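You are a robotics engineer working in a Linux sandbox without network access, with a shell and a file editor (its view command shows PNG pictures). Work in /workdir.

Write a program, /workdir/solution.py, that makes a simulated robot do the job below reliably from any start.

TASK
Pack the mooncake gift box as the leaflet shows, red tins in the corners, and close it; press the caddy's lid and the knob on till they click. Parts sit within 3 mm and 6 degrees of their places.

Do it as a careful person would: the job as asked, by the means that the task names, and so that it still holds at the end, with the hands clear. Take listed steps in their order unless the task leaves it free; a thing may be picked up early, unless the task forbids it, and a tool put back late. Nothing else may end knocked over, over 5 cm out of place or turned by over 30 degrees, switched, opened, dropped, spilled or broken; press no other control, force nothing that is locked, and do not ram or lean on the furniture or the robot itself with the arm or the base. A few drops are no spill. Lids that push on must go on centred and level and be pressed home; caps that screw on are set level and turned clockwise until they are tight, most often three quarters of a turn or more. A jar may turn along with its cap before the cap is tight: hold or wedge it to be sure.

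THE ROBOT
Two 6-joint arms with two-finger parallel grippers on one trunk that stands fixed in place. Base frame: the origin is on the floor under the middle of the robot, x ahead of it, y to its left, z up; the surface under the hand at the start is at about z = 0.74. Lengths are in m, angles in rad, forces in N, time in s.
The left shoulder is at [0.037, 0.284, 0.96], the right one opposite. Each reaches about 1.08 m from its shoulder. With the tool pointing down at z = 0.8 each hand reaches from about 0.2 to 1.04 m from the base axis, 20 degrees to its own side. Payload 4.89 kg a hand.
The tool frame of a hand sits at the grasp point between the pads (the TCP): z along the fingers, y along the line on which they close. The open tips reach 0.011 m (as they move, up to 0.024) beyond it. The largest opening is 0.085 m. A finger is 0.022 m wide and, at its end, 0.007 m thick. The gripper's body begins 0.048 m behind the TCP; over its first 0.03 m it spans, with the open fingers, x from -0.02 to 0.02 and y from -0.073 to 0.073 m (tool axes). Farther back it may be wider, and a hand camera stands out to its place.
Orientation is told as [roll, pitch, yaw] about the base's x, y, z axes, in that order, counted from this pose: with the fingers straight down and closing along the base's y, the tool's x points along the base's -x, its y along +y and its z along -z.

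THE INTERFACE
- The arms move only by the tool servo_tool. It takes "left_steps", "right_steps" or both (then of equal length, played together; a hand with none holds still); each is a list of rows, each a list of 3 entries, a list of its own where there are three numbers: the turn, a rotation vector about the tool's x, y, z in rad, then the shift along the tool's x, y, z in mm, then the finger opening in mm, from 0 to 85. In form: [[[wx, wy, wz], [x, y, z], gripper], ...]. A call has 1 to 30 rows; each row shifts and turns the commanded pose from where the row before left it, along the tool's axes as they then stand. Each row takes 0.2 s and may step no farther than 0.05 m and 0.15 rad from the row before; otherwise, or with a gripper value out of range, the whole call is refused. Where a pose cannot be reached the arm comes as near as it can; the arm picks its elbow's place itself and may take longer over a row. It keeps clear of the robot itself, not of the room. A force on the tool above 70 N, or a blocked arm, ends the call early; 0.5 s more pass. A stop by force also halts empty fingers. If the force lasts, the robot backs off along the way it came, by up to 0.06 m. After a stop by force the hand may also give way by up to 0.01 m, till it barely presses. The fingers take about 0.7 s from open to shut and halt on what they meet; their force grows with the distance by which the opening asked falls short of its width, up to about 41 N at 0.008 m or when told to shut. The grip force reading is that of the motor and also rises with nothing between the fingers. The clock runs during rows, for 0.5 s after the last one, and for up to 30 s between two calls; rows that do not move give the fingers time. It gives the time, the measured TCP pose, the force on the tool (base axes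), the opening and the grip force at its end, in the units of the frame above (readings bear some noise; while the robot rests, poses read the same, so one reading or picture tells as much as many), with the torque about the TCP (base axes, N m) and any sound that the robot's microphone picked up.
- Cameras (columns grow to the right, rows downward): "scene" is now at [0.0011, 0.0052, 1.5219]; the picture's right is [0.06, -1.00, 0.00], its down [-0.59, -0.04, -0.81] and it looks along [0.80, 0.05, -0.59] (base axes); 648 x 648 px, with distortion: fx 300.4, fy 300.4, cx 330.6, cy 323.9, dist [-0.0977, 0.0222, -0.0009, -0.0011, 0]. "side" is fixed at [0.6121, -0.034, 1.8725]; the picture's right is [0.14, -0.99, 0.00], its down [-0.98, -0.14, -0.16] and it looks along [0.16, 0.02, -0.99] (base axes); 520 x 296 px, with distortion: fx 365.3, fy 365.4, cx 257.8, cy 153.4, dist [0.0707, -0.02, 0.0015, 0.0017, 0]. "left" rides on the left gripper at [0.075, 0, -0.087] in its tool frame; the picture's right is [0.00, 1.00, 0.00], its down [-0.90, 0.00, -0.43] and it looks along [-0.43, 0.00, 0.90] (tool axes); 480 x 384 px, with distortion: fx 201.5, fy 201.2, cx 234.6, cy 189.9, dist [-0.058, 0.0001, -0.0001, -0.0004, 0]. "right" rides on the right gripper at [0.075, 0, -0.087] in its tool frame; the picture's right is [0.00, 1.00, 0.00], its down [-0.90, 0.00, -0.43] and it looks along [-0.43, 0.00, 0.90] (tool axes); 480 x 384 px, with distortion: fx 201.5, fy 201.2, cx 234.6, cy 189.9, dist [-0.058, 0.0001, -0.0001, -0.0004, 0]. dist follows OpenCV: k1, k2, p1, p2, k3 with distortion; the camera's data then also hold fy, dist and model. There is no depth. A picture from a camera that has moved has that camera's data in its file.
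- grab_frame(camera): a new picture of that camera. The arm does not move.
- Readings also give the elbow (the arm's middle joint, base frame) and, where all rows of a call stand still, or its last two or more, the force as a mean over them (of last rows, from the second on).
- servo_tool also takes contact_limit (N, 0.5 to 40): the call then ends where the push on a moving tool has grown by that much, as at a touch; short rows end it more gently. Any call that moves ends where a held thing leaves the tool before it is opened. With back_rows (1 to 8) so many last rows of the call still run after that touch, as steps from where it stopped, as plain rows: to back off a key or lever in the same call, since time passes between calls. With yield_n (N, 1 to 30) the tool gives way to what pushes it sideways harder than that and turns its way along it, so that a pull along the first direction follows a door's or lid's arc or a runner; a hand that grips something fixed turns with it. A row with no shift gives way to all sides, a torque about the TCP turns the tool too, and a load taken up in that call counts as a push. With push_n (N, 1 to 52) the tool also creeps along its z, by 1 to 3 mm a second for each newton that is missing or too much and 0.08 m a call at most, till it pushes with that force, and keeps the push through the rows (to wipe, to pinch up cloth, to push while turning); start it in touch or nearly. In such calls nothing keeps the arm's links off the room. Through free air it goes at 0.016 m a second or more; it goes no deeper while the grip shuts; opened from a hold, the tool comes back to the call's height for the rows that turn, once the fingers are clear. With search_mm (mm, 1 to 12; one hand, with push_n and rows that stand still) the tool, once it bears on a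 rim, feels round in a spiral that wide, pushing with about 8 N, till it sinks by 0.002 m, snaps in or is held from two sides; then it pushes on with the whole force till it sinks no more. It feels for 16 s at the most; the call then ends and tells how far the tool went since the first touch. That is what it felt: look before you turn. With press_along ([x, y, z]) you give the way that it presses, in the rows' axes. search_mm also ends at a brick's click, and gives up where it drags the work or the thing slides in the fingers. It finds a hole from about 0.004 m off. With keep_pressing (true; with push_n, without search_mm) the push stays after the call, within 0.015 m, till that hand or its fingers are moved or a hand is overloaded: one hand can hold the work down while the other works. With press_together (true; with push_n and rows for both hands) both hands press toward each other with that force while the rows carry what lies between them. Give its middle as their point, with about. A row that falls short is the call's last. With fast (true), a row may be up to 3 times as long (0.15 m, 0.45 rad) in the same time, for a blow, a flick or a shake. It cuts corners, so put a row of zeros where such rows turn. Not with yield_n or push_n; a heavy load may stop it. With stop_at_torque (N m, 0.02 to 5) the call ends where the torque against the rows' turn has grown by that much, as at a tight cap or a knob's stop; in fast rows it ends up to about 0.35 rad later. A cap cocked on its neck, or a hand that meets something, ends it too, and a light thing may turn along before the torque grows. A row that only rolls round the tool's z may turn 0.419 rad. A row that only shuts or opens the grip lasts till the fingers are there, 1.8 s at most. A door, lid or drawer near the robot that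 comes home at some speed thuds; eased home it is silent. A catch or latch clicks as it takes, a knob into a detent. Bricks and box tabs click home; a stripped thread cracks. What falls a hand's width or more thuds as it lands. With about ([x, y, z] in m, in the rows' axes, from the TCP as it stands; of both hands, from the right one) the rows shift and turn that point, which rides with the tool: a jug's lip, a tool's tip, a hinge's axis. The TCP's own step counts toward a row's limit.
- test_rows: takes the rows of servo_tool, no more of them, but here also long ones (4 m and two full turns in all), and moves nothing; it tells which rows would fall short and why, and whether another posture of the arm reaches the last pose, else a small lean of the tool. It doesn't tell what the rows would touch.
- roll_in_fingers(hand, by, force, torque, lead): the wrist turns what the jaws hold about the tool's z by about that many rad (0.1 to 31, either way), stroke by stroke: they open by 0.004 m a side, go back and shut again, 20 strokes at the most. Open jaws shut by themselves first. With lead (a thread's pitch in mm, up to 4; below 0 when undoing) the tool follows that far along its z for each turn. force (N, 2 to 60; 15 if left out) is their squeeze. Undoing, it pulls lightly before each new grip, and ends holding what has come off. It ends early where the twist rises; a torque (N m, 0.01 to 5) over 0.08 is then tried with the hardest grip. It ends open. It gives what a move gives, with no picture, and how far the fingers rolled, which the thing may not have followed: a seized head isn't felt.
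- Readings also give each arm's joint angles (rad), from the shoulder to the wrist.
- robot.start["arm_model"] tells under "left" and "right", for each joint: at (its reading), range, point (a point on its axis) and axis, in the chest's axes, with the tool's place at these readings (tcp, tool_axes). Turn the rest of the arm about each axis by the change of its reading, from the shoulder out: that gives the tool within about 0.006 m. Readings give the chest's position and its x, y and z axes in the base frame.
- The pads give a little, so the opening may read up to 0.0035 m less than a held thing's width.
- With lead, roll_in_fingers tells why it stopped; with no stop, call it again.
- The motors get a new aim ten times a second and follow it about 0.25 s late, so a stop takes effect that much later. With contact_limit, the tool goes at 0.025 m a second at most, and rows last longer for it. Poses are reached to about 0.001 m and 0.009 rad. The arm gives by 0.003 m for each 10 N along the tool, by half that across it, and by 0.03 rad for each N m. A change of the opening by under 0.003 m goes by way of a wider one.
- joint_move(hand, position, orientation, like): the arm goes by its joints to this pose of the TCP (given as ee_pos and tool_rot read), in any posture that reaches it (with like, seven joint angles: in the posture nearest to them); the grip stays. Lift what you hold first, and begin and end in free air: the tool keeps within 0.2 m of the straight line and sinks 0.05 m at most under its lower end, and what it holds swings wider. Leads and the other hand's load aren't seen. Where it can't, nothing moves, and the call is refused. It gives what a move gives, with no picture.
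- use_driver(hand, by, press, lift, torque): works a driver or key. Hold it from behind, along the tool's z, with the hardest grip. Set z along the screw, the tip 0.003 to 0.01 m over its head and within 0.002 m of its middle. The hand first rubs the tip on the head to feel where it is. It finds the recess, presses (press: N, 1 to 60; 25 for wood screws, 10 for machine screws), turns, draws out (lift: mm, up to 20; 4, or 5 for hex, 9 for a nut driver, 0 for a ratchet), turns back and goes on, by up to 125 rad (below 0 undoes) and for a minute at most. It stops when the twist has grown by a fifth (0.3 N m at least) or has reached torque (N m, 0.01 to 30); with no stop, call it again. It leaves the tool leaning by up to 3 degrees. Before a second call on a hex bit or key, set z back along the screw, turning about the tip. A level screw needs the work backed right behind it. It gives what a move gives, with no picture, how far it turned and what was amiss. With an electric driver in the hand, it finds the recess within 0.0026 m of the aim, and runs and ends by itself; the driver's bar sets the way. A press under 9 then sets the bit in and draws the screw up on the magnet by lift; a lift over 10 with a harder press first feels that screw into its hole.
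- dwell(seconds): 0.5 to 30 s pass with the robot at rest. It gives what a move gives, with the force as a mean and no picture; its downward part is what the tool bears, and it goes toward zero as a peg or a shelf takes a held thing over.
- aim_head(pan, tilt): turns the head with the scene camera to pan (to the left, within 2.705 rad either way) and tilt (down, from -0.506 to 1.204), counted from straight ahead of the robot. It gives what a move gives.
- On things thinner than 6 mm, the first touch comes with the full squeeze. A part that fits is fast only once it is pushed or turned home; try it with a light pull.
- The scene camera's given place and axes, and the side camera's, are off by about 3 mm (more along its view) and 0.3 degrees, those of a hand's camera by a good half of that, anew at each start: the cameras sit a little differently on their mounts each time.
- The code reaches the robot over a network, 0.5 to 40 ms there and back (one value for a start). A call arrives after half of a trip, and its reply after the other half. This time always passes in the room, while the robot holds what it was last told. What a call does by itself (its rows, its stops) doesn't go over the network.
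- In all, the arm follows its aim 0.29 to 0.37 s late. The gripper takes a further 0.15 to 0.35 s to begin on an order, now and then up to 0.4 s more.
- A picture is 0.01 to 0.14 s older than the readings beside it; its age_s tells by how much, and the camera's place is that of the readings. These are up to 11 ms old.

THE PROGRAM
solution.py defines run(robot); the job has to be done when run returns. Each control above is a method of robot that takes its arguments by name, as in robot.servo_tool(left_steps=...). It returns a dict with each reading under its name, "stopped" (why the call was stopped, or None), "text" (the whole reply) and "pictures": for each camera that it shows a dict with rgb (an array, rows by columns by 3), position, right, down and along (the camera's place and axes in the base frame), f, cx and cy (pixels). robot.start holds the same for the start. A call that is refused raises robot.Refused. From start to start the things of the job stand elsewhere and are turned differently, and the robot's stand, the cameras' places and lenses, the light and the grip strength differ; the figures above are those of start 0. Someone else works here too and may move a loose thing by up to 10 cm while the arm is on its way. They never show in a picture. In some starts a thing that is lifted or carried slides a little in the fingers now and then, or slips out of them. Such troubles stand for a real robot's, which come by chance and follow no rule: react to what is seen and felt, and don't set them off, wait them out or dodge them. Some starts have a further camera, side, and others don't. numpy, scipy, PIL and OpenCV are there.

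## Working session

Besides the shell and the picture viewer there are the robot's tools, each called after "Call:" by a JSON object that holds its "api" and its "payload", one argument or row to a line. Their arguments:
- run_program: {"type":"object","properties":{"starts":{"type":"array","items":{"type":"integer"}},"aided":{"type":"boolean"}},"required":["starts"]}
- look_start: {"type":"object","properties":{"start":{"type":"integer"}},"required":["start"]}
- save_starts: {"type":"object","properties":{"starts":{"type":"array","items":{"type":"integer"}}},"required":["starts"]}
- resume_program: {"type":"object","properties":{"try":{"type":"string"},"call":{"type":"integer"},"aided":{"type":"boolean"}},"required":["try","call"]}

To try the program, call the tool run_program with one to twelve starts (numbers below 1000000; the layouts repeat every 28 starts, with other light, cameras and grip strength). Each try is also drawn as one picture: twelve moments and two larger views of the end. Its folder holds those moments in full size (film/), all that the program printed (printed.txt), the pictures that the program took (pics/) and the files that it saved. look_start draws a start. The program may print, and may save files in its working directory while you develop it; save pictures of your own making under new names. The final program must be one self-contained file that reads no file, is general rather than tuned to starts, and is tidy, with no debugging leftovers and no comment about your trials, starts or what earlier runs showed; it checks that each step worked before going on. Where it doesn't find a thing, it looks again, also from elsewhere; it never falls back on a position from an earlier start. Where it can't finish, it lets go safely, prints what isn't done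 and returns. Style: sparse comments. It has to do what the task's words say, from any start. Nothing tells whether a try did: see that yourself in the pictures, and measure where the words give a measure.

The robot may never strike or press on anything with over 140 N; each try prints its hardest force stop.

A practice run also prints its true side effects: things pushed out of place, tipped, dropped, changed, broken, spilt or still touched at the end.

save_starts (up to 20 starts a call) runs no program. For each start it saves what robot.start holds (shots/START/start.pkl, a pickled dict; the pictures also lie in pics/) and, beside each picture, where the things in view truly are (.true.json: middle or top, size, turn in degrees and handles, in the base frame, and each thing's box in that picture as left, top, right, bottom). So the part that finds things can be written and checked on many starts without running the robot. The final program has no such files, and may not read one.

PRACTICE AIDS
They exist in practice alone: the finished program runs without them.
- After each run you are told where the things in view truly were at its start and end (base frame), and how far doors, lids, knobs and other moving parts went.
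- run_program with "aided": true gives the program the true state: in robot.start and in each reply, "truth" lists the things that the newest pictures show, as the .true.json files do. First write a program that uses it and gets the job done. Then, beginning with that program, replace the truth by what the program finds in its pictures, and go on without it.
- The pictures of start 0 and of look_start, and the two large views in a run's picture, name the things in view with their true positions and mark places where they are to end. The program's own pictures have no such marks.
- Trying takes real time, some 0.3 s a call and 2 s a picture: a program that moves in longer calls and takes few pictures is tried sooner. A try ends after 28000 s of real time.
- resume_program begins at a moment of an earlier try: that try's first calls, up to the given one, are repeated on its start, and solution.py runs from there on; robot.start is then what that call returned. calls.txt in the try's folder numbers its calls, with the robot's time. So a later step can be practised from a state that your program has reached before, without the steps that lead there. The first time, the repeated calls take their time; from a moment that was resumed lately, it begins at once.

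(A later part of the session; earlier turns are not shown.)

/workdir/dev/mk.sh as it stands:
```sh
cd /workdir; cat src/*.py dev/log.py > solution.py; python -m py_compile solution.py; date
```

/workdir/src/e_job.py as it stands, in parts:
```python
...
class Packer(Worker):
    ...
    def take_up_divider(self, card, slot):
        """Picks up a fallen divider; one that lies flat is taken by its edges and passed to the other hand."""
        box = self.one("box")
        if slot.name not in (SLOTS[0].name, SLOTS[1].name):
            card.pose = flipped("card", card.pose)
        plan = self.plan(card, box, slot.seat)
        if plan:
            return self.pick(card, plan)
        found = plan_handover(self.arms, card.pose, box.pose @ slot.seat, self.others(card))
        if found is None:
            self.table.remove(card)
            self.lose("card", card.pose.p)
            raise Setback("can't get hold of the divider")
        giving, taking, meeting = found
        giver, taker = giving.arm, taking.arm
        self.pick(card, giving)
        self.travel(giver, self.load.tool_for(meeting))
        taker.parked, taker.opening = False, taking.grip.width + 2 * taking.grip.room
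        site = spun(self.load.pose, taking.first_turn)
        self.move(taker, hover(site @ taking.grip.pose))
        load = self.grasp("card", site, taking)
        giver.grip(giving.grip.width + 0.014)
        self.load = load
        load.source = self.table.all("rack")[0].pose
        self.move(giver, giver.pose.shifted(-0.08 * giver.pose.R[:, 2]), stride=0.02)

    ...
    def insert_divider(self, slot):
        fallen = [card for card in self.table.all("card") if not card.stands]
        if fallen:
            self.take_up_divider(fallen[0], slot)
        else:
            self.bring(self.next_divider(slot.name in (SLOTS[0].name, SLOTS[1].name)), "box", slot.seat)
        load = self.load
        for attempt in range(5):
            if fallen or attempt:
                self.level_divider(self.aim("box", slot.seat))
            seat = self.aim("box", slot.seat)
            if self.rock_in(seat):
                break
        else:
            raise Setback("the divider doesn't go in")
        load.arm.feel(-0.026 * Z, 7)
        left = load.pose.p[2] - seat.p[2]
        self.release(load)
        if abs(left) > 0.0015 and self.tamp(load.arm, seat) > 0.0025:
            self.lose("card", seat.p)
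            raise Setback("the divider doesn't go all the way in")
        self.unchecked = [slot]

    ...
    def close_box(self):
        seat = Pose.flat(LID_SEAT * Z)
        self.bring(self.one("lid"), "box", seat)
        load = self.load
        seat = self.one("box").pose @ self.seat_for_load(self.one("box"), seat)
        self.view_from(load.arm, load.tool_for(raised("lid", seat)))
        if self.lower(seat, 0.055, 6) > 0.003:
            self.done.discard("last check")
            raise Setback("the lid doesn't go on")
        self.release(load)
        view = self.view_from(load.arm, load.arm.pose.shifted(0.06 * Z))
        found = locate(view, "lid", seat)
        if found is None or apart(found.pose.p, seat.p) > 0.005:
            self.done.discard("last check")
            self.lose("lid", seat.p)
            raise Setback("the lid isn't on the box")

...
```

```bash
cd /workdir && sed -i 's/if slot.name not in (SLOTS\[0\].name, SLOTS\[1\].name):/if slot not in SLOTS[:2]:/; s/self.next_divider(slot.name in (SLOTS\[0\].name, SLOTS\[1\].name))/self.next_divider(slot in SLOTS[:2])/; s/if self.lower(seat, 0.055, 6) > 0.003:/if abs(self.lower(seat, 0.055, 6, beyond=0.006)) > 0.003:/' src/e_job.py && sh dev/mk.sh
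```

```text
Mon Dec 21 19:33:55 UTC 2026
```

Call:
{"api": "run_program", "payload": {
  "starts": [4,2,8,10]
}}

```text
start 4: the program ran to its end; ended at 998 s after 526 calls; force stops 0; side effects: none; picture: runs/019_start4/film.png
truly, at the start (base frame, m): 
truly, at the end (base frame, m): mooncake box base middle [0.898, -0.061, 0.758], turned -17.0 degrees; slotted card divider middle [0.906, -0.033, 0.761], turned 163.0 degrees; slotted card divider middle [0.89, -0.089, 0.761], turned 163.0 degrees; slotted card divider middle [0.925, -0.069, 0.761], turned -107.0 degrees; slotted card divider middle [0.871, -0.053, 0.761], turned -107.0 degrees; lotus mooncake tin middle [0.827, -0.1, 0.769], turned -82.0 degrees; lotus mooncake tin middle [0.936, -0.132, 0.769], turned 167.0 degrees; lotus mooncake tin middle [0.859, 0.01, 0.769], turned 73.0 degrees; lotus mooncake tin middle [0.968, -0.023, 0.769], turned 110.0 degrees; bean mooncake tin middle [0.914, -0.007, 0.769], turned -159.0 degrees; bean mooncake tin middle [0.843, -0.045, 0.769], turned 116.0 degrees; bean mooncake tin middle [0.952, -0.076, 0.769], turned -106.0 degrees; bean mooncake tin middle [0.881, -0.116, 0.769], turned 104.0 degrees; tea caddy middle [0.897, -0.062, 0.767], turned -174.0 degrees; mooncake box lid middle [0.897, -0.061, 0.775], turned -107.0 degrees; tea caddy lid middle [0.897, -0.062, 0.785], turned 142.0 degrees
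Setback: the closed caddy isn't in its place.
The box is packed and closed.

start 2: the program ran to its end; ended at 800 s after 442 calls; force stops 0; side effects: none; picture: runs/019_start2/film.png
truly, at the start (base frame, m): 
truly, at the end (base frame, m): mooncake box base middle [0.883, 0.089, 0.758], turned -21.0 degrees; slotted card divider middle [0.893, 0.116, 0.761], turned -21.0 degrees; slotted card divider middle [0.873, 0.062, 0.761], turned -21.0 degrees; slotted card divider middle [0.91, 0.079, 0.761], turned -111.0 degrees; slotted card divider middle [0.856, 0.099, 0.761], turned -111.0 degrees; lotus mooncake tin middle [0.955, 0.122, 0.769], turned 60.0 degrees; lotus mooncake tin middle [0.85, 0.162, 0.769], turned 110.0 degrees; lotus mooncake tin middle [0.915, 0.014, 0.769], turned 68.0 degrees; lotus mooncake tin middle [0.809, 0.056, 0.769], turned -132.0 degrees; bean mooncake tin middle [0.936, 0.068, 0.769], turned -169.0 degrees; bean mooncake tin middle [0.83, 0.109, 0.769], turned -54.0 degrees; bean mooncake tin middle [0.862, 0.036, 0.769], turned -17.0 degrees; bean mooncake tin middle [0.903, 0.142, 0.769], turned -85.0 degrees; tea caddy middle [0.882, 0.089, 0.767], turned -73.0 degrees; mooncake box lid middle [0.883, 0.089, 0.775], turned -21.0 degrees; tea caddy lid middle [0.882, 0.089, 0.785], turned -109.0 degrees
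The box is packed and closed.

start 8: the program ran to its end; ended at 1151 s after 597 calls; force stops 0; side effects: none; picture: runs/019_start8/film.png
truly, at the start (base frame, m): mooncake box base middle [0.897, 0.03, 0.758], turned 81.0 degrees; slotted card divider middle [0.663, -0.259, 0.759], turned -92.0 degrees; slotted card divider middle [0.699, -0.26, 0.759], turned -92.0 degrees; slotted card divider middle [0.735, -0.261, 0.759], turned -92.0 degrees; slotted card divider middle [0.771, -0.263, 0.759], turned -92.0 degrees; lotus mooncake tin middle [0.851, -0.237, 0.762], turned 56.0 degrees; lotus mooncake tin middle [0.916, -0.358, 0.762], turned -43.0 degrees; lotus mooncake tin middle [0.939, -0.242, 0.762], turned -3.0 degrees; lotus mooncake tin middle [0.831, -0.379, 0.762], turned -46.0 degrees; bean mooncake tin middle [1.024, -0.419, 0.762], turned 149.0 degrees; bean mooncake tin middle [0.756, -0.481, 0.762], turned 154.0 degrees; bean mooncake tin middle [0.863, -0.144, 0.762], turned -96.0 degrees; bean mooncake tin middle [0.938, -0.512, 0.762], turned -54.0 degrees; tea caddy middle [0.751, 0.385, 0.76], turned -13.0 degrees; mooncake box lid middle [0.916, 0.363, 0.771], turned 83.0 degrees; tea caddy lid middle [0.726, -0.04, 0.746], turned 24.0 degrees
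truly, at the end (base frame, m): mooncake box base middle [0.895, 0.027, 0.758], turned 81.0 degrees; slotted card divider middle [0.9, 0.056, 0.761], turned -9.0 degrees; slotted card divider middle [0.891, -0.001, 0.761], turned -9.0 degrees; slotted card divider middle [0.924, 0.023, 0.761], turned -99.0 degrees; slotted card divider middle [0.867, 0.032, 0.761], turned -99.0 degrees; lotus mooncake tin middle [0.96, 0.075, 0.769], turned 80.0 degrees; lotus mooncake tin middle [0.829, -0.021, 0.769], turned -24.0 degrees; lotus mooncake tin middle [0.846, 0.092, 0.769], turned 18.0 degrees; lotus mooncake tin middle [0.941, -0.038, 0.769], turned -23.0 degrees; bean mooncake tin middle [0.952, 0.018, 0.769], turned -157.0 degrees; bean mooncake tin middle [0.885, -0.029, 0.769], turned 175.0 degrees; bean mooncake tin middle [0.903, 0.083, 0.769], turned -86.0 degrees; bean mooncake tin middle [0.838, 0.036, 0.769], turned -2.0 degrees; tea caddy middle [0.896, 0.028, 0.767], turned 7.0 degrees; mooncake box lid middle [0.895, 0.028, 0.775], turned 81.0 degrees; tea caddy lid middle [0.896, 0.028, 0.785], turned 73.0 degrees
Setback: the closed caddy isn't in its place.
Setback: the closed caddy isn't in its place.
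Setback: a part doesn't sit in the middle of its place.
The box is packed and closed.

start 10: the program ran to its end; ended at 822 s after 458 calls; force stops 0; side effects: none; picture: runs/019_start10/film.png
truly, at the start (base frame, m): 
truly, at the end (base frame, m): mooncake box base middle [0.827, 0.017, 0.758], turned -89.0 degrees; slotted card divider middle [0.827, 0.046, 0.761], turned 1.0 degrees; slotted card divider middle [0.827, -0.012, 0.761], turned -179.0 degrees; slotted card divider middle [0.856, 0.017, 0.761], turned -89.0 degrees; slotted card divider middle [0.798, 0.016, 0.761], turned -89.0 degrees; lotus mooncake tin middle [0.77, -0.041, 0.769], turned 34.0 degrees; lotus mooncake tin middle [0.769, 0.073, 0.769], turned -147.0 degrees; lotus mooncake tin middle [0.882, 0.075, 0.769], turned -37.0 degrees; lotus mooncake tin middle [0.885, -0.039, 0.769], turned 6.0 degrees; bean mooncake tin middle [0.826, 0.074, 0.769], turned 112.0 degrees; bean mooncake tin middle [0.827, -0.04, 0.769], turned 138.0 degrees; bean mooncake tin middle [0.884, 0.017, 0.769], turned 52.0 degrees; bean mooncake tin middle [0.77, 0.016, 0.769], turned 98.0 degrees; tea caddy middle [0.826, 0.018, 0.767], turned -134.0 degrees; mooncake box lid middle [0.828, 0.017, 0.775], turned 1.0 degrees; tea caddy lid middle [0.826, 0.018, 0.785], turned -49.0 degrees
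Setback: a part doesn't sit in the middle of its place.
The box is packed and closed.
```

```bash
cd /workdir; python dev/sum.py 019
```

```text
== 019_start10
 #16 pack ['closed caddy'] | tea right tilt -0.0 
    660.0 DO centre tea [2.1, 1.9, 0.0]
    687.3 DO centre tea [1.3, 1.8, 0.0]
    711.6 DO centre tea [-0.4, -2.0, 0.0]
    729.6 DO centre tea [1.9, 0.2, 0.0]
    745.8 check v081 tea BAD
    745.8 PRINT Setback: a part doesn't sit in the middle of its place.
 #19 close_box [] | lid left tilt -0.0 
    822.0 PRINT The box is packed and closed.
   final [0.9, 0.7, 0.7, 0.7, 0.9, 0.2, 0.8, 0.5, 0.7]
== 019_start2
 #9 pack ['red tin 3'] | red right tilt 0.4 
    396.3 see v047 red [785.0, -442.6] d [2.3, 5.9] dyaw 0.0
    411.7 inhand v049 red d [-0.1, -0.1, -1.0] rot [0.1, 45.7, -0.0] sup 0.82 seen 0.73 w 49.7
 #11 pack ['blue tin 1'] | blue right tilt 0.5 
    503.4 DO centre blue [0.9, -1.7, 0.0]
 #16 pack ['closed caddy'] | tea left tilt -0.0 
    715.4 DO centre tea [2.4, -1.2, 0.0]
 #19 close_box [] | lid left tilt -0.0 
    799.7 PRINT The box is packed and closed.
   final [1.6, 1.6, 0.1, 0.4, 0.3, 0.7, 0.8, 0.5, 1.6]
== 019_start4
 #5 insert_divider ['divider 3']
    209.1 DO shift_box
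    246.2 GONE v032 red [893.7, -225.0]
    291.0 survey to v041
 #6 insert_divider ['divider 4'] | card right tilt -0.0 
    334.6 inhand v046 card d [-1.9, 0.1, -0.0] rot [-0.0, 0.0, 1.5] sup 0.91 seen 0.44 w 2.4
 #11 pack ['blue tin 1'] | blue right tilt 0.6 
    527.0 inhand v065 blue d [-0.4, -0.2, 0.4] rot [-0.1, 36.3, -0.0] sup 0.96 seen 0.77 w 48.9
    544.6 DO centre blue [1.1, 1.8, 0.0]
 #15 press_on ['cap', 'caddy'] | cap left tilt -0.0 
    699.7 see v083 caddy [660.3, 114.2] d [0.6, 5.1] dyaw 0.0
 #17 press_on ['knob', 'lid'] | knob left tilt -0.0 
    758.4 see v088 knob [805.8, 361.8] d [4.4, 3.3] dyaw 0.0
    772.8 see v090 lid [923.6, 202.1] d [4.3, 3.9] dyaw 2.7
 #18 check_all []
    785.7 check v091 red BAD
    785.7 check v091 tea BAD
    788.8 check v092 tea BAD
    793.5 check v093 tea BAD
    793.5 PRINT Setback: the closed caddy isn't in its place.
    820.9 FALLEN v099 tea near [897.8, -61.3, 747.0] ('at', [894.6, -59.8, 772.0], 'axis', [0.16, -0.09, 0.98])
    820.9 DO relocate
    841.6 inhand v101 tea d [2.2, -2.7, 6.7] rot [-0.9, -399.9, 0.0] sup 0.70 seen 0.71 w 50.1
    850.5 lower left 16.3 off [1.2, -0.6] rot [-0.9, 0.2, 2.8]
    853.1 DID put_down [740.0, -60.0, 740.0] lean 0.00
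    874.9 FALLEN v107 tea near [740.0, -60.0, 740.0] ('at', [741.8, -60.6, 761.9], 'axis', [0.01, -0.0, 1.0])
 #19 pack ['closed caddy'] | tea right tilt 0.1 
    910.5 check v111 tea BAD
    913.6 DO centre tea [-0.8, 1.9, 0.0]
    931.4 DO centre tea [1.0, -2.1, 0.0]
 #20 check_all []
    952.5 check v115 tea BAD
 #21 close_box [] | lid left tilt 0.3 
    997.6 PRINT The box is packed and closed.
   final [1.1, 0.9, 0.4, 1.6, 0.8, 0.6, 0.3, 0.3, 0.7, 0.3, 0.9, 0.4, 1.4, 0.6, 0.3, 0.1, 1.4]
== 019_start8
 #16 pack ['closed caddy'] | tea left tilt 0.1 
    666.4 DO centre tea [2.6, -1.2, 0.0]
    691.0 check v078 tea BAD
    695.7 check v079 tea BAD
    699.5 check v080 tea BAD
    699.5 PRINT Setback: the closed caddy isn't in its place.
    726.9 FALLEN v086 tea near [894.5, 27.4, 747.0] ('at', [893.5, 25.3, 770.8], 'axis', [0.04, 0.13, 0.99])
    726.9 DO relocate
    751.3 inhand v088 tea d [-2.0, 3.0, -1.0] rot [-0.2, 77.8, -0.3] sup 0.74 seen 0.83 w 49.7
    765.2 DID put_down [860.0, -120.0, 740.0] lean 0.00
 #17 pack ['closed caddy'] | tea right tilt 0.2 
    775.8 see v089 tea [855.6, -123.3] d [-4.4, -3.3] dyaw 0.0
 #19 check_all []
    839.6 check v096 red BAD
    839.6 DO centre blue [-2.2, 2.7, 0.0]
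    862.2 DO centre tea [1.5, -2.3, 0.0]
    889.5 check v097 tea BAD
    894.2 check v098 tea BAD
    898.0 check v099 tea BAD
    898.0 PRINT Setback: the closed caddy isn't in its place.
    925.4 FALLEN v105 tea near [894.8, 27.1, 747.0] ('at', [893.6, 25.5, 771.5], 'axis', [0.08, 0.12, 0.99])
    925.4 DO relocate
    948.5 inhand v107 tea d [-0.3, 3.7, -1.8] rot [-0.0, 34.5, -0.1] sup 0.74 seen 0.83 w 49.4
    960.8 DID put_down [860.0, -120.0, 740.0] lean 0.00
 #21 check_all []
    1001.0 DO centre blue [-1.2, 1.6, 0.0]
    1027.2 DO centre tea [1.9, 1.3, 0.0]
    1046.9 DO centre tea [2.7, 1.7, 0.0]
    1067.6 DO centre tea [0.3, -2.7, 0.0]
    1096.9 check v115 tea BAD
    1100.0 check v116 tea BAD
    1100.0 PRINT Setback: a part doesn't sit in the middle of its place.
    1102.2 check v117 tea BAD
    1105.3 check v118 tea BAD
 #22 close_box [] | lid left tilt 0.1 
    1150.8 PRINT The box is packed and closed.
   final [0.3, 1.1, 0.9, 1.2, 3.5, 0.9, 0.5, 2.7, 1.1, 0.1, 0.2, 1.1, 1.1, 0.7, 1.1, 2.0, 0.8, 0.6, 2.3, 0.6, 3.2, 2.7, 1.4]
```

```bash
cd /workdir && wc -l src/*.py && cat src/a_head.py src/b_vision.py
```

```text
   93 src/a_head.py
  270 src/b_vision.py
  211 src/b_world.py
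   91 src/b_xfallen.py
  118 src/c_arm.py
  194 src/d_plan.py
  591 src/e_job.py
 1568 total
"""Packs the mooncake gift box: dividers, red tins, blue tins, tea caddy, lid."""
import contextlib
import copy
import itertools
from collections import namedtuple

import cv2
import numpy as np
from scipy.ndimage import gaussian_filter1d
from scipy.optimize import linear_sum_assignment
from scipy.spatial.transform import Rotation

X, Y, Z = np.eye(3)
DOWN = np.diag([-1.0, 1.0, -1.0])
TABLE = 0.74

# Sizes of the parts; profiles are (radius, height), and heights count from each part's foot.
BOX_RIM, BOX_FLOOR, WALL, PITCH = 0.037, 0.007, 0.0886, 0.057
CARD = np.array([0.089, 0.0013, 0.028])
RACK_FLOOR = 0.005
TIN = [(0.0219, 0.0), (0.0239, 0.0015), (0.0248, 0.031), (0.0248, 0.0435), (0.024, 0.0441)]
TIN_DOT, TIN_BAND = (0.0055, 0.0442), (0.0248, 0.031)
CAP = [(0.0246, 0.0), (0.0246, 0.0105), (0.0233, 0.012)]
CADDY, CADDY_TOP, CAP_SEAT = [(0.024, 0.0), (0.024, 0.0306)], (0.0192, 0.040), 0.032
TEA = [(0.0235, 0.0), (0.024, 0.001), (0.0246, 0.032), (0.0246, 0.0425), (0.0233, 0.044)]
KNOB = [(0.0087, 0.0), (0.0108, 0.010), (0.0108, 0.0195)]
LID_HALF, LID_TOP, LID_DISC, LID_SEAT = 0.096, 0.0528, (0.0376, 0.054), 0.004


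def turn(vector):
    return Rotation.from_rotvec(vector).as_matrix()


def rotvec(matrix):
    return Rotation.from_matrix(matrix).as_rotvec()


def heading(angle):
    return np.array([np.cos(angle), np.sin(angle), 0.0])


def wrap(angle, period=2 * np.pi):
    return (angle + period / 2) % period - period / 2


def apart(a, b):
    return float(np.hypot(*(a[:2] - b[:2])))


class Pose(namedtuple("Pose", "p R")):
    @staticmethod
    def flat(p, yaw=0.0):
        return Pose(np.array(p, float), turn(yaw * Z))

    @staticmethod
    def tool(p, yaw=0.0, tilt=0.0, roll=0.0):
        return Pose(np.array(p, float), Rotation.from_euler("xyz", [roll, -tilt, yaw]).as_matrix() @ DOWN)

    @property
    def yaw(self):
        return float(np.arctan2(self.R[1, 0], self.R[0, 0]))

    @property
    def lean(self):
        return float(np.arccos(np.clip(self.R[2, 2], -1, 1)))

    @property
    def angles(self):
        roll, pitch, yaw = Rotation.from_matrix(self.R @ DOWN).as_euler("xyz")
        return np.array([yaw, -pitch, roll])

    def __matmul__(self, other):
        return Pose(self.at(other.p), self.R @ other.R)

    def at(self, local):
        return np.asarray(local) @ self.R.T + self.p

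    def local(self, point):
        return (point - self.p) @ self.R

    def inverse(self):
        return Pose(-self.p @ self.R, self.R.T)

    def shifted(self, by):
        return Pose(self.p + by, self.R)

    def moved(self, twist):
        return Pose(self.p + twist[:3], turn(twist[3:]) @ self.R)


def tip_length(opening):
    """How far the fingertips reach beyond the TCP."""
    return 0.0242 - 0.05715 + np.sqrt(0.05715 ** 2 - (opening / 2 - 0.006) ** 2)


# ---------------------------------------------------------------- pictures

MIXES = {"red": (0.6, -1.6, 0.6), "blue": (-0.7, -0.3, 0.6), "green": (-1, 0.5, 0), "gold": (0.4, 0.6, -1),
         "brass": (0, 0.55, -1), "dark": (0, -1, 0)}


def sample(image, uv):
    grid = uv.reshape(-1, uv.shape[-2], 2).astype(np.float32)
    return cv2.remap(image, grid, None, cv2.INTER_CUBIC, borderMode=cv2.BORDER_REPLICATE).reshape(uv.shape[:-1])


def grey_of(picture):
    """Colour cast of a camera, taken from the grey table."""
    rgb = picture["rgb"][:200:2, ::2].reshape(-1, 3).astype(float)
    level = rgb.mean(1)
    bright = (level > 0.6 * np.percentile(level, 80)) & (rgb.max(1) < 250)
    grey = np.median(rgb[bright] / level[bright, None], axis=0)
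    return grey / grey.mean()


def eye_of(picture):
    axes = np.array([picture["right"], picture["down"], picture["along"]], float).T
    return Pose(np.array(picture["position"], float), turn(rotvec(axes)))


class View:
    """A hand camera's picture with its geometry and colour maps."""

    def __init__(self, picture, tool, lens, opening, grey):
        self.picture, self.tool, self.eye = picture, tool, tool @ lens
        rgb = (picture["rgb"] / grey).astype(np.float32)
        self.rgb = rgb / max(float(np.percentile(rgb[:220].max(2), 60)), 20.0)
        self.maps = {name: self.rgb @ np.array(mix, np.float32) for name, mix in MIXES.items()}
        self.masks = self.colour_masks()
        self.free = self.beside_gripper(opening)

    def beside_gripper(self, opening):
        free = np.ones(self.rgb.shape[:2], np.uint8)
        tip, half = tip_length(opening), opening / 2
        sections = [(0.013, half - 0.0015, half + 0.0095, tip + 0.002), (0.013, half - 0.0015, half + 0.016, tip - 0.034),
                    (0.021, half - 0.004, half + 0.027, tip - 0.040), (0.022, 0.0, 0.076, -0.046),
                    (0.024, 0.0, 0.076, -0.07)]
        for side, pair in itertools.product((1, -1), zip(sections, sections[1:])):
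            corners = [(x, side * y, z) for w, y0, y1, z in pair for x in (-w, w) for y in (y0, y1)]
            hull = cv2.convexHull(self.project(self.tool.at(corners)).round().astype(np.int32))
            cv2.fillConvexPoly(free, hull, 0)
        free[315:] = 0
        free[:3] = free[:, :3] = free[:, -3:] = 0
        return free

    def project(self, points):
        d = self.eye.local(points)
        depth = np.maximum(d[..., 2], 1e-3)
        x, y = np.clip(d[..., 0] / depth, -1.8, 1.8), np.clip(d[..., 1] / depth, -1.5, 1.5)
        k1, k2, p1, p2, k3 = self.picture["dist"]
        r2 = x * x + y * y
        k = 1 + r2 * (k1 + r2 * (k2 + r2 * k3))
        u = x * k + 2 * p1 * x * y + p2 * (r2 + 2 * x * x)
        v = y * k + 2 * p2 * x * y + p1 * (r2 + 2 * y * y)
        return np.stack([self.picture["f"] * u + self.picture["cx"], self.picture["fy"] * v + self.picture["cy"]], -1)

    def on_level(self, uv, z):
        p = self.picture
        matrix = np.array([[p["f"], 0, p["cx"]], [0, p["fy"], p["cy"]], [0, 0, 1.0]])
        xy = cv2.undistortPoints(np.array(uv, float).reshape(-1, 1, 2), matrix, np.array(p["dist"], float))[:, 0]
        rays = np.c_[xy, np.ones(len(xy))] @ self.eye.R.T
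        return self.eye.p + rays * ((z - self.eye.p[2]) / np.minimum(rays[:, 2], -1e-3))[:, None]

    def sees(self, points):
        height, width = self.free.shape
        uv = self.project(points).round().astype(int)
        return self.free[np.clip(uv[..., 1], 0, height - 1), np.clip(uv[..., 0], 0, width - 1)] > 0

    def pixel(self, points):
        """Metres per pixel at these points."""
        return self.eye.local(points)[..., 2] / self.picture["f"]

    def colour_masks(self):
        r, g, b = cv2.split(cv2.GaussianBlur(self.rgb, (0, 0), 0.7))
        return {"red": np.minimum(r - g, r - 2 * g + b) > 0.12 * r + 0.02,
                "blue": np.minimum(b - r, 1.5 * (b - g)) > 0.14 * b + 0.02,
                "green": (g - r > 0.16 * g + 0.02) & (g - b > 0.03 * g),
                "gold": (g - b > 0.25 * g + 0.02) & (r > 0.9 * g) & (g > 0.55 * r)}

    def share(self, colour, points):
        """Share of the visible points that show this colour."""
        uv = self.project(points[self.sees(points)]).round().astype(int)
        return float(self.masks[colour][uv[:, 1], uv[:, 0]].mean()) if len(uv) else 0.0

    def cover(self, points):
        """The part of the picture that a body with these corners covers."""
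        cover = np.zeros_like(self.free)
        if self.eye.local(points)[:, 2].min() > 0.02:
            cv2.fillConvexPoly(cover, cv2.convexHull(self.project(points).round().astype(np.int32)), 1)
        return cv2.dilate(cover, np.ones((7, 7), np.uint8))

    def without(self, bodies):
        view = copy.copy(self)
        for points in bodies:
            view.free = view.free * (1 - self.cover(points))
        return view

    def edges(self, colour, points, along, inward, reach):
        """Finds the colour's edge near each point: pixels, normals, offsets along them, and which were found."""
        uv = self.project(points)
        tangent = self.project(points + 1e-4 * along) - uv
        tangent /= np.linalg.norm(tangent, axis=1, keepdims=True) + 1e-12
        normal = tangent[:, ::-1] * [-1, 1]
        normal *= np.sign(np.sum((self.project(points + 1e-4 * inward) - uv) * normal, 1))[:, None]
        steps = np.arange(-reach - 2, reach + 2.01, 0.25)
        line = uv[:, None] + steps[:, None] * normal[:, None]
        profile = sum(sample(self.maps[colour], line + side * tangent[:, None]) for side in (-0.8, 0, 0.8)) / 3
        slope = 4 * gaussian_filter1d(profile, 2.0, axis=1, order=1)
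        before, here, after = slope[:, 7:-9], slope[:, 8:-8], slope[:, 9:-7]
        peaks = np.where((here >= before) & (here > after), here, 0)
        best = np.arange(len(uv)), np.argmax(peaks * np.exp(-0.5 * (steps[8:-8] / reach) ** 2), 1)
        bend = np.minimum(before[best] - 2 * here[best] + after[best], -1e-9)
        offset = steps[8:-8][best[1]] + 0.125 * np.clip((before[best] - after[best]) / bend, -2, 2)
        return uv, normal, offset, peaks[best] > 0.025


# ---------------------------------------------------------------- outlines
# An outline gives, for an eye in the part's frame, its edges as (colour, points, along, inward).

def circle(radius, z, count=40):
    angles = (np.arange(count) + 0.5) * 2 * np.pi / count
    out = np.c_[np.cos(angles), np.sin(angles), np.zeros(count)]
    return radius * out + z * Z, np.cross(Z, out), out


def lathe(colour, profile, eye, cut_top=False):
    """Silhouette of a convex turned body; with cut_top its colour ends at the top rim's near side."""
    normals = [(0, -1)] + [(z1 - z0, r0 - r1) for (r0, z0), (r1, z1) in zip(profile, profile[1:])] + [(0, 1)]
    middle = (profile[0][1] + profile[-1][1]) / 2 * Z
    parts = []
    for k, (radius, z) in enumerate(profile):
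        points, along, out = circle(radius, z)
        below, above = (np.sum((eye - points) * (a * out + b * Z), 1) > 0 for a, b in normals[k:k + 2])
        if cut_top and k == len(profile) - 1:
            parts.append((points[below], along[below], np.tile(-Z, (below.sum(), 1))))
        else:
            keep = below != above
            parts.append((points[keep], along[keep], middle - points[keep]))
    distance = np.hypot(*eye[:2])
    for (r0, z0), (r1, z1) in zip(profile, profile[1:]):
        if r0 == r1 and distance > 1.2 * r0:
            slant = distance / np.linalg.norm(eye - middle)
            count = max(1, int((z1 - z0) * slant / r0 * 6))
            for side in (1, -1):
                out = heading(np.arctan2(eye[1], eye[0]) + side * np.arccos(r0 / distance))
                points = r0 * out + np.outer(z0 + (z1 - z0) * (np.arange(count) + 0.5) / count, Z)
                parts.append((points, np.tile(Z, (count, 1)), np.tile(-out, (count, 1))))
    return (colour, *map(np.vstack, zip(*parts)))


def block(colour, half, eye, spacing):
    """Silhouette of a block that stands on the origin."""
    middle, parts = half[2] * Z, []
    for k, a, b in itertools.product(range(3), (1, -1), (1, -1)):
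        along, first, second = np.roll(np.eye(3), -k, axis=0)
        centre = middle + half * (a * first + b * second)
        if ((eye - centre) @ (a * first) > 0) != ((eye - centre) @ (b * second) > 0):
            count = max(3, int(2 * half[k] / spacing))
            points = centre + np.outer(np.linspace(-1, 1, count) * max(half[k] - 0.004, 0), along)
            parts.append((points, np.tile(along, (count, 1)), middle - points))
    return (colour, *map(np.vstack, zip(*parts)))


def square(half, z, places):
    out = np.repeat([X, Y, -X, -Y], len(places), axis=0)
    along = np.cross(Z, out)
    return half * out + np.tile(places, 4)[:, None] * along + z * Z, along, out


def box_outline(eye):
    places = np.r_[np.linspace(-0.083, -0.036, 8), np.linspace(-0.021, 0.021, 7), np.linspace(0.036, 0.083, 8)]
    liner, along, out = square(0.0901, 0.0366, places)
    wall, flange = square(0.0917, 0.038, places)[0], square(0.1, 0.0, places)[0]
    behind, facing = out @ eye < 0.07, out @ eye > 0.115
    return [("dark", liner, along, out), ("dark", wall[behind], along[behind], -out[behind]),
            ("gold", flange[facing], along[facing], -out[facing])]


def lid_outline(eye):
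    points, along, out = circle(*LID_DISC)
    return [("red", points, along, out), block("red", np.array([LID_HALF, LID_HALF, LID_TOP / 2]), eye, 0.008)]


def caddy_outline(eye):
    points, along, out = circle(*CADDY_TOP)
    top = [("gold", points, along, -out)]
    return top + [lathe("green", CADDY, eye, cut_top=True)] if np.hypot(*eye[:2]) > 0.4 * eye[2] else top


def card_outline(eye):
    return [block("gold", CARD * [1, 1, 0.5], eye, 0.006)]


def dot_outline(colour):
    points, along, out = circle(*TIN_DOT, count=16)
    return lambda eye: [(colour, points, along, out)] if eye[2] - TIN_DOT[1] > 0.2 * np.linalg.norm(eye) else []


def tin_outline(colour):
    dot = dot_outline(colour)
    return lambda eye: [lathe(colour, TIN, eye)] + dot(eye)


def turned(colour, profile):
    return lambda eye: [lathe(colour, profile, eye)]


ANY_WAY = np.eye(6)
SLIDE, SLIDE_TURN, SHIFT = ANY_WAY[[0, 1]], ANY_WAY[[0, 1, 5]], ANY_WAY[:3]

Fit = namedtuple("Fit", "pose support seen")


def measure(view, outline, pose, reach):
    """Edge offsets of an outline in one view, and the share of the outline that is in sight."""
    found, total = [], 0
    for colour, points, along, inward in outline(pose.local(view.eye.p)):
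        total += len(points)
        points = pose.at(points)
        keep = view.sees(points)
        if keep.any():
            found.append((points[keep], *view.edges(colour, points[keep], along[keep] @ pose.R.T,
                                                    inward[keep] @ pose.R.T, reach)))
    if not found:
        return None
    found = [np.concatenate(column) for column in zip(*found)]
    return (*found, len(found[0]) / total)


def robust_solve(jacobian, offset, scale, stiffness):
    step, weight = np.zeros(jacobian.shape[1]), 1 / (1 + (offset / (3 * scale)) ** 2)
    for _ in range(6):
        step = np.linalg.solve(jacobian.T * weight @ jacobian + np.diag(stiffness), jacobian.T * weight @ offset)
        weight = 1 / (1 + ((offset - jacobian @ step) / scale) ** 2) ** 2
    return step


def fit(views, outline, pose, ways, reaches=(7, 4, 2.5, 2), free_mount=False):
    """Moves a pose in the given ways (twists), and maybe the camera's mount, till the outline lies on the edges."""
    support = seen = 0.0
    stiffness = [3.0 if way[3:].any() else 2e3 for way in ways] + free_mount * [2e3] * 6
    for reach in reaches:
        rows, offsets, hits, shares = [], [], [], []
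        for view in views:
            found = measure(view, outline, pose, reach)
            if found:
                points, uv, normal, offset, hit, share = found
                shifts = [way[:3] + np.cross(way[3:], points - pose.p) for way in ways]
                if free_mount:
                    shifts += [-axis for axis in view.eye.R.T]
                    shifts += [np.cross(points - view.eye.p, axis) for axis in view.eye.R.T]
                rows.append(np.stack([np.sum((view.project(points + 1e-5 * s) - uv) * normal, 1) / 1e-5
                                      for s in shifts], 1))
                offsets.append(offset), hits.append(hit), shares.append(share)
        if not rows or np.concatenate(hits).sum() < 8:
            return Fit(pose, 0.0, 0.0)
        jacobian, offset, hit = np.vstack(rows), np.concatenate(offsets), np.concatenate(hits)
        step = robust_solve(jacobian[hit], offset[hit], max(0.9, reach / 2.5), stiffness)
        pose = pose.moved(step[:len(ways)] @ ways)
        for view in views if free_mount else []:
            view.eye = view.eye @ Pose(step[-6:-3], turn(step[-3:]))
        support, seen = float(np.mean(hit & (abs(offset - jacobian @ step) < 1.0))), max(shares)
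    return Fit(pose, support, seen)
```

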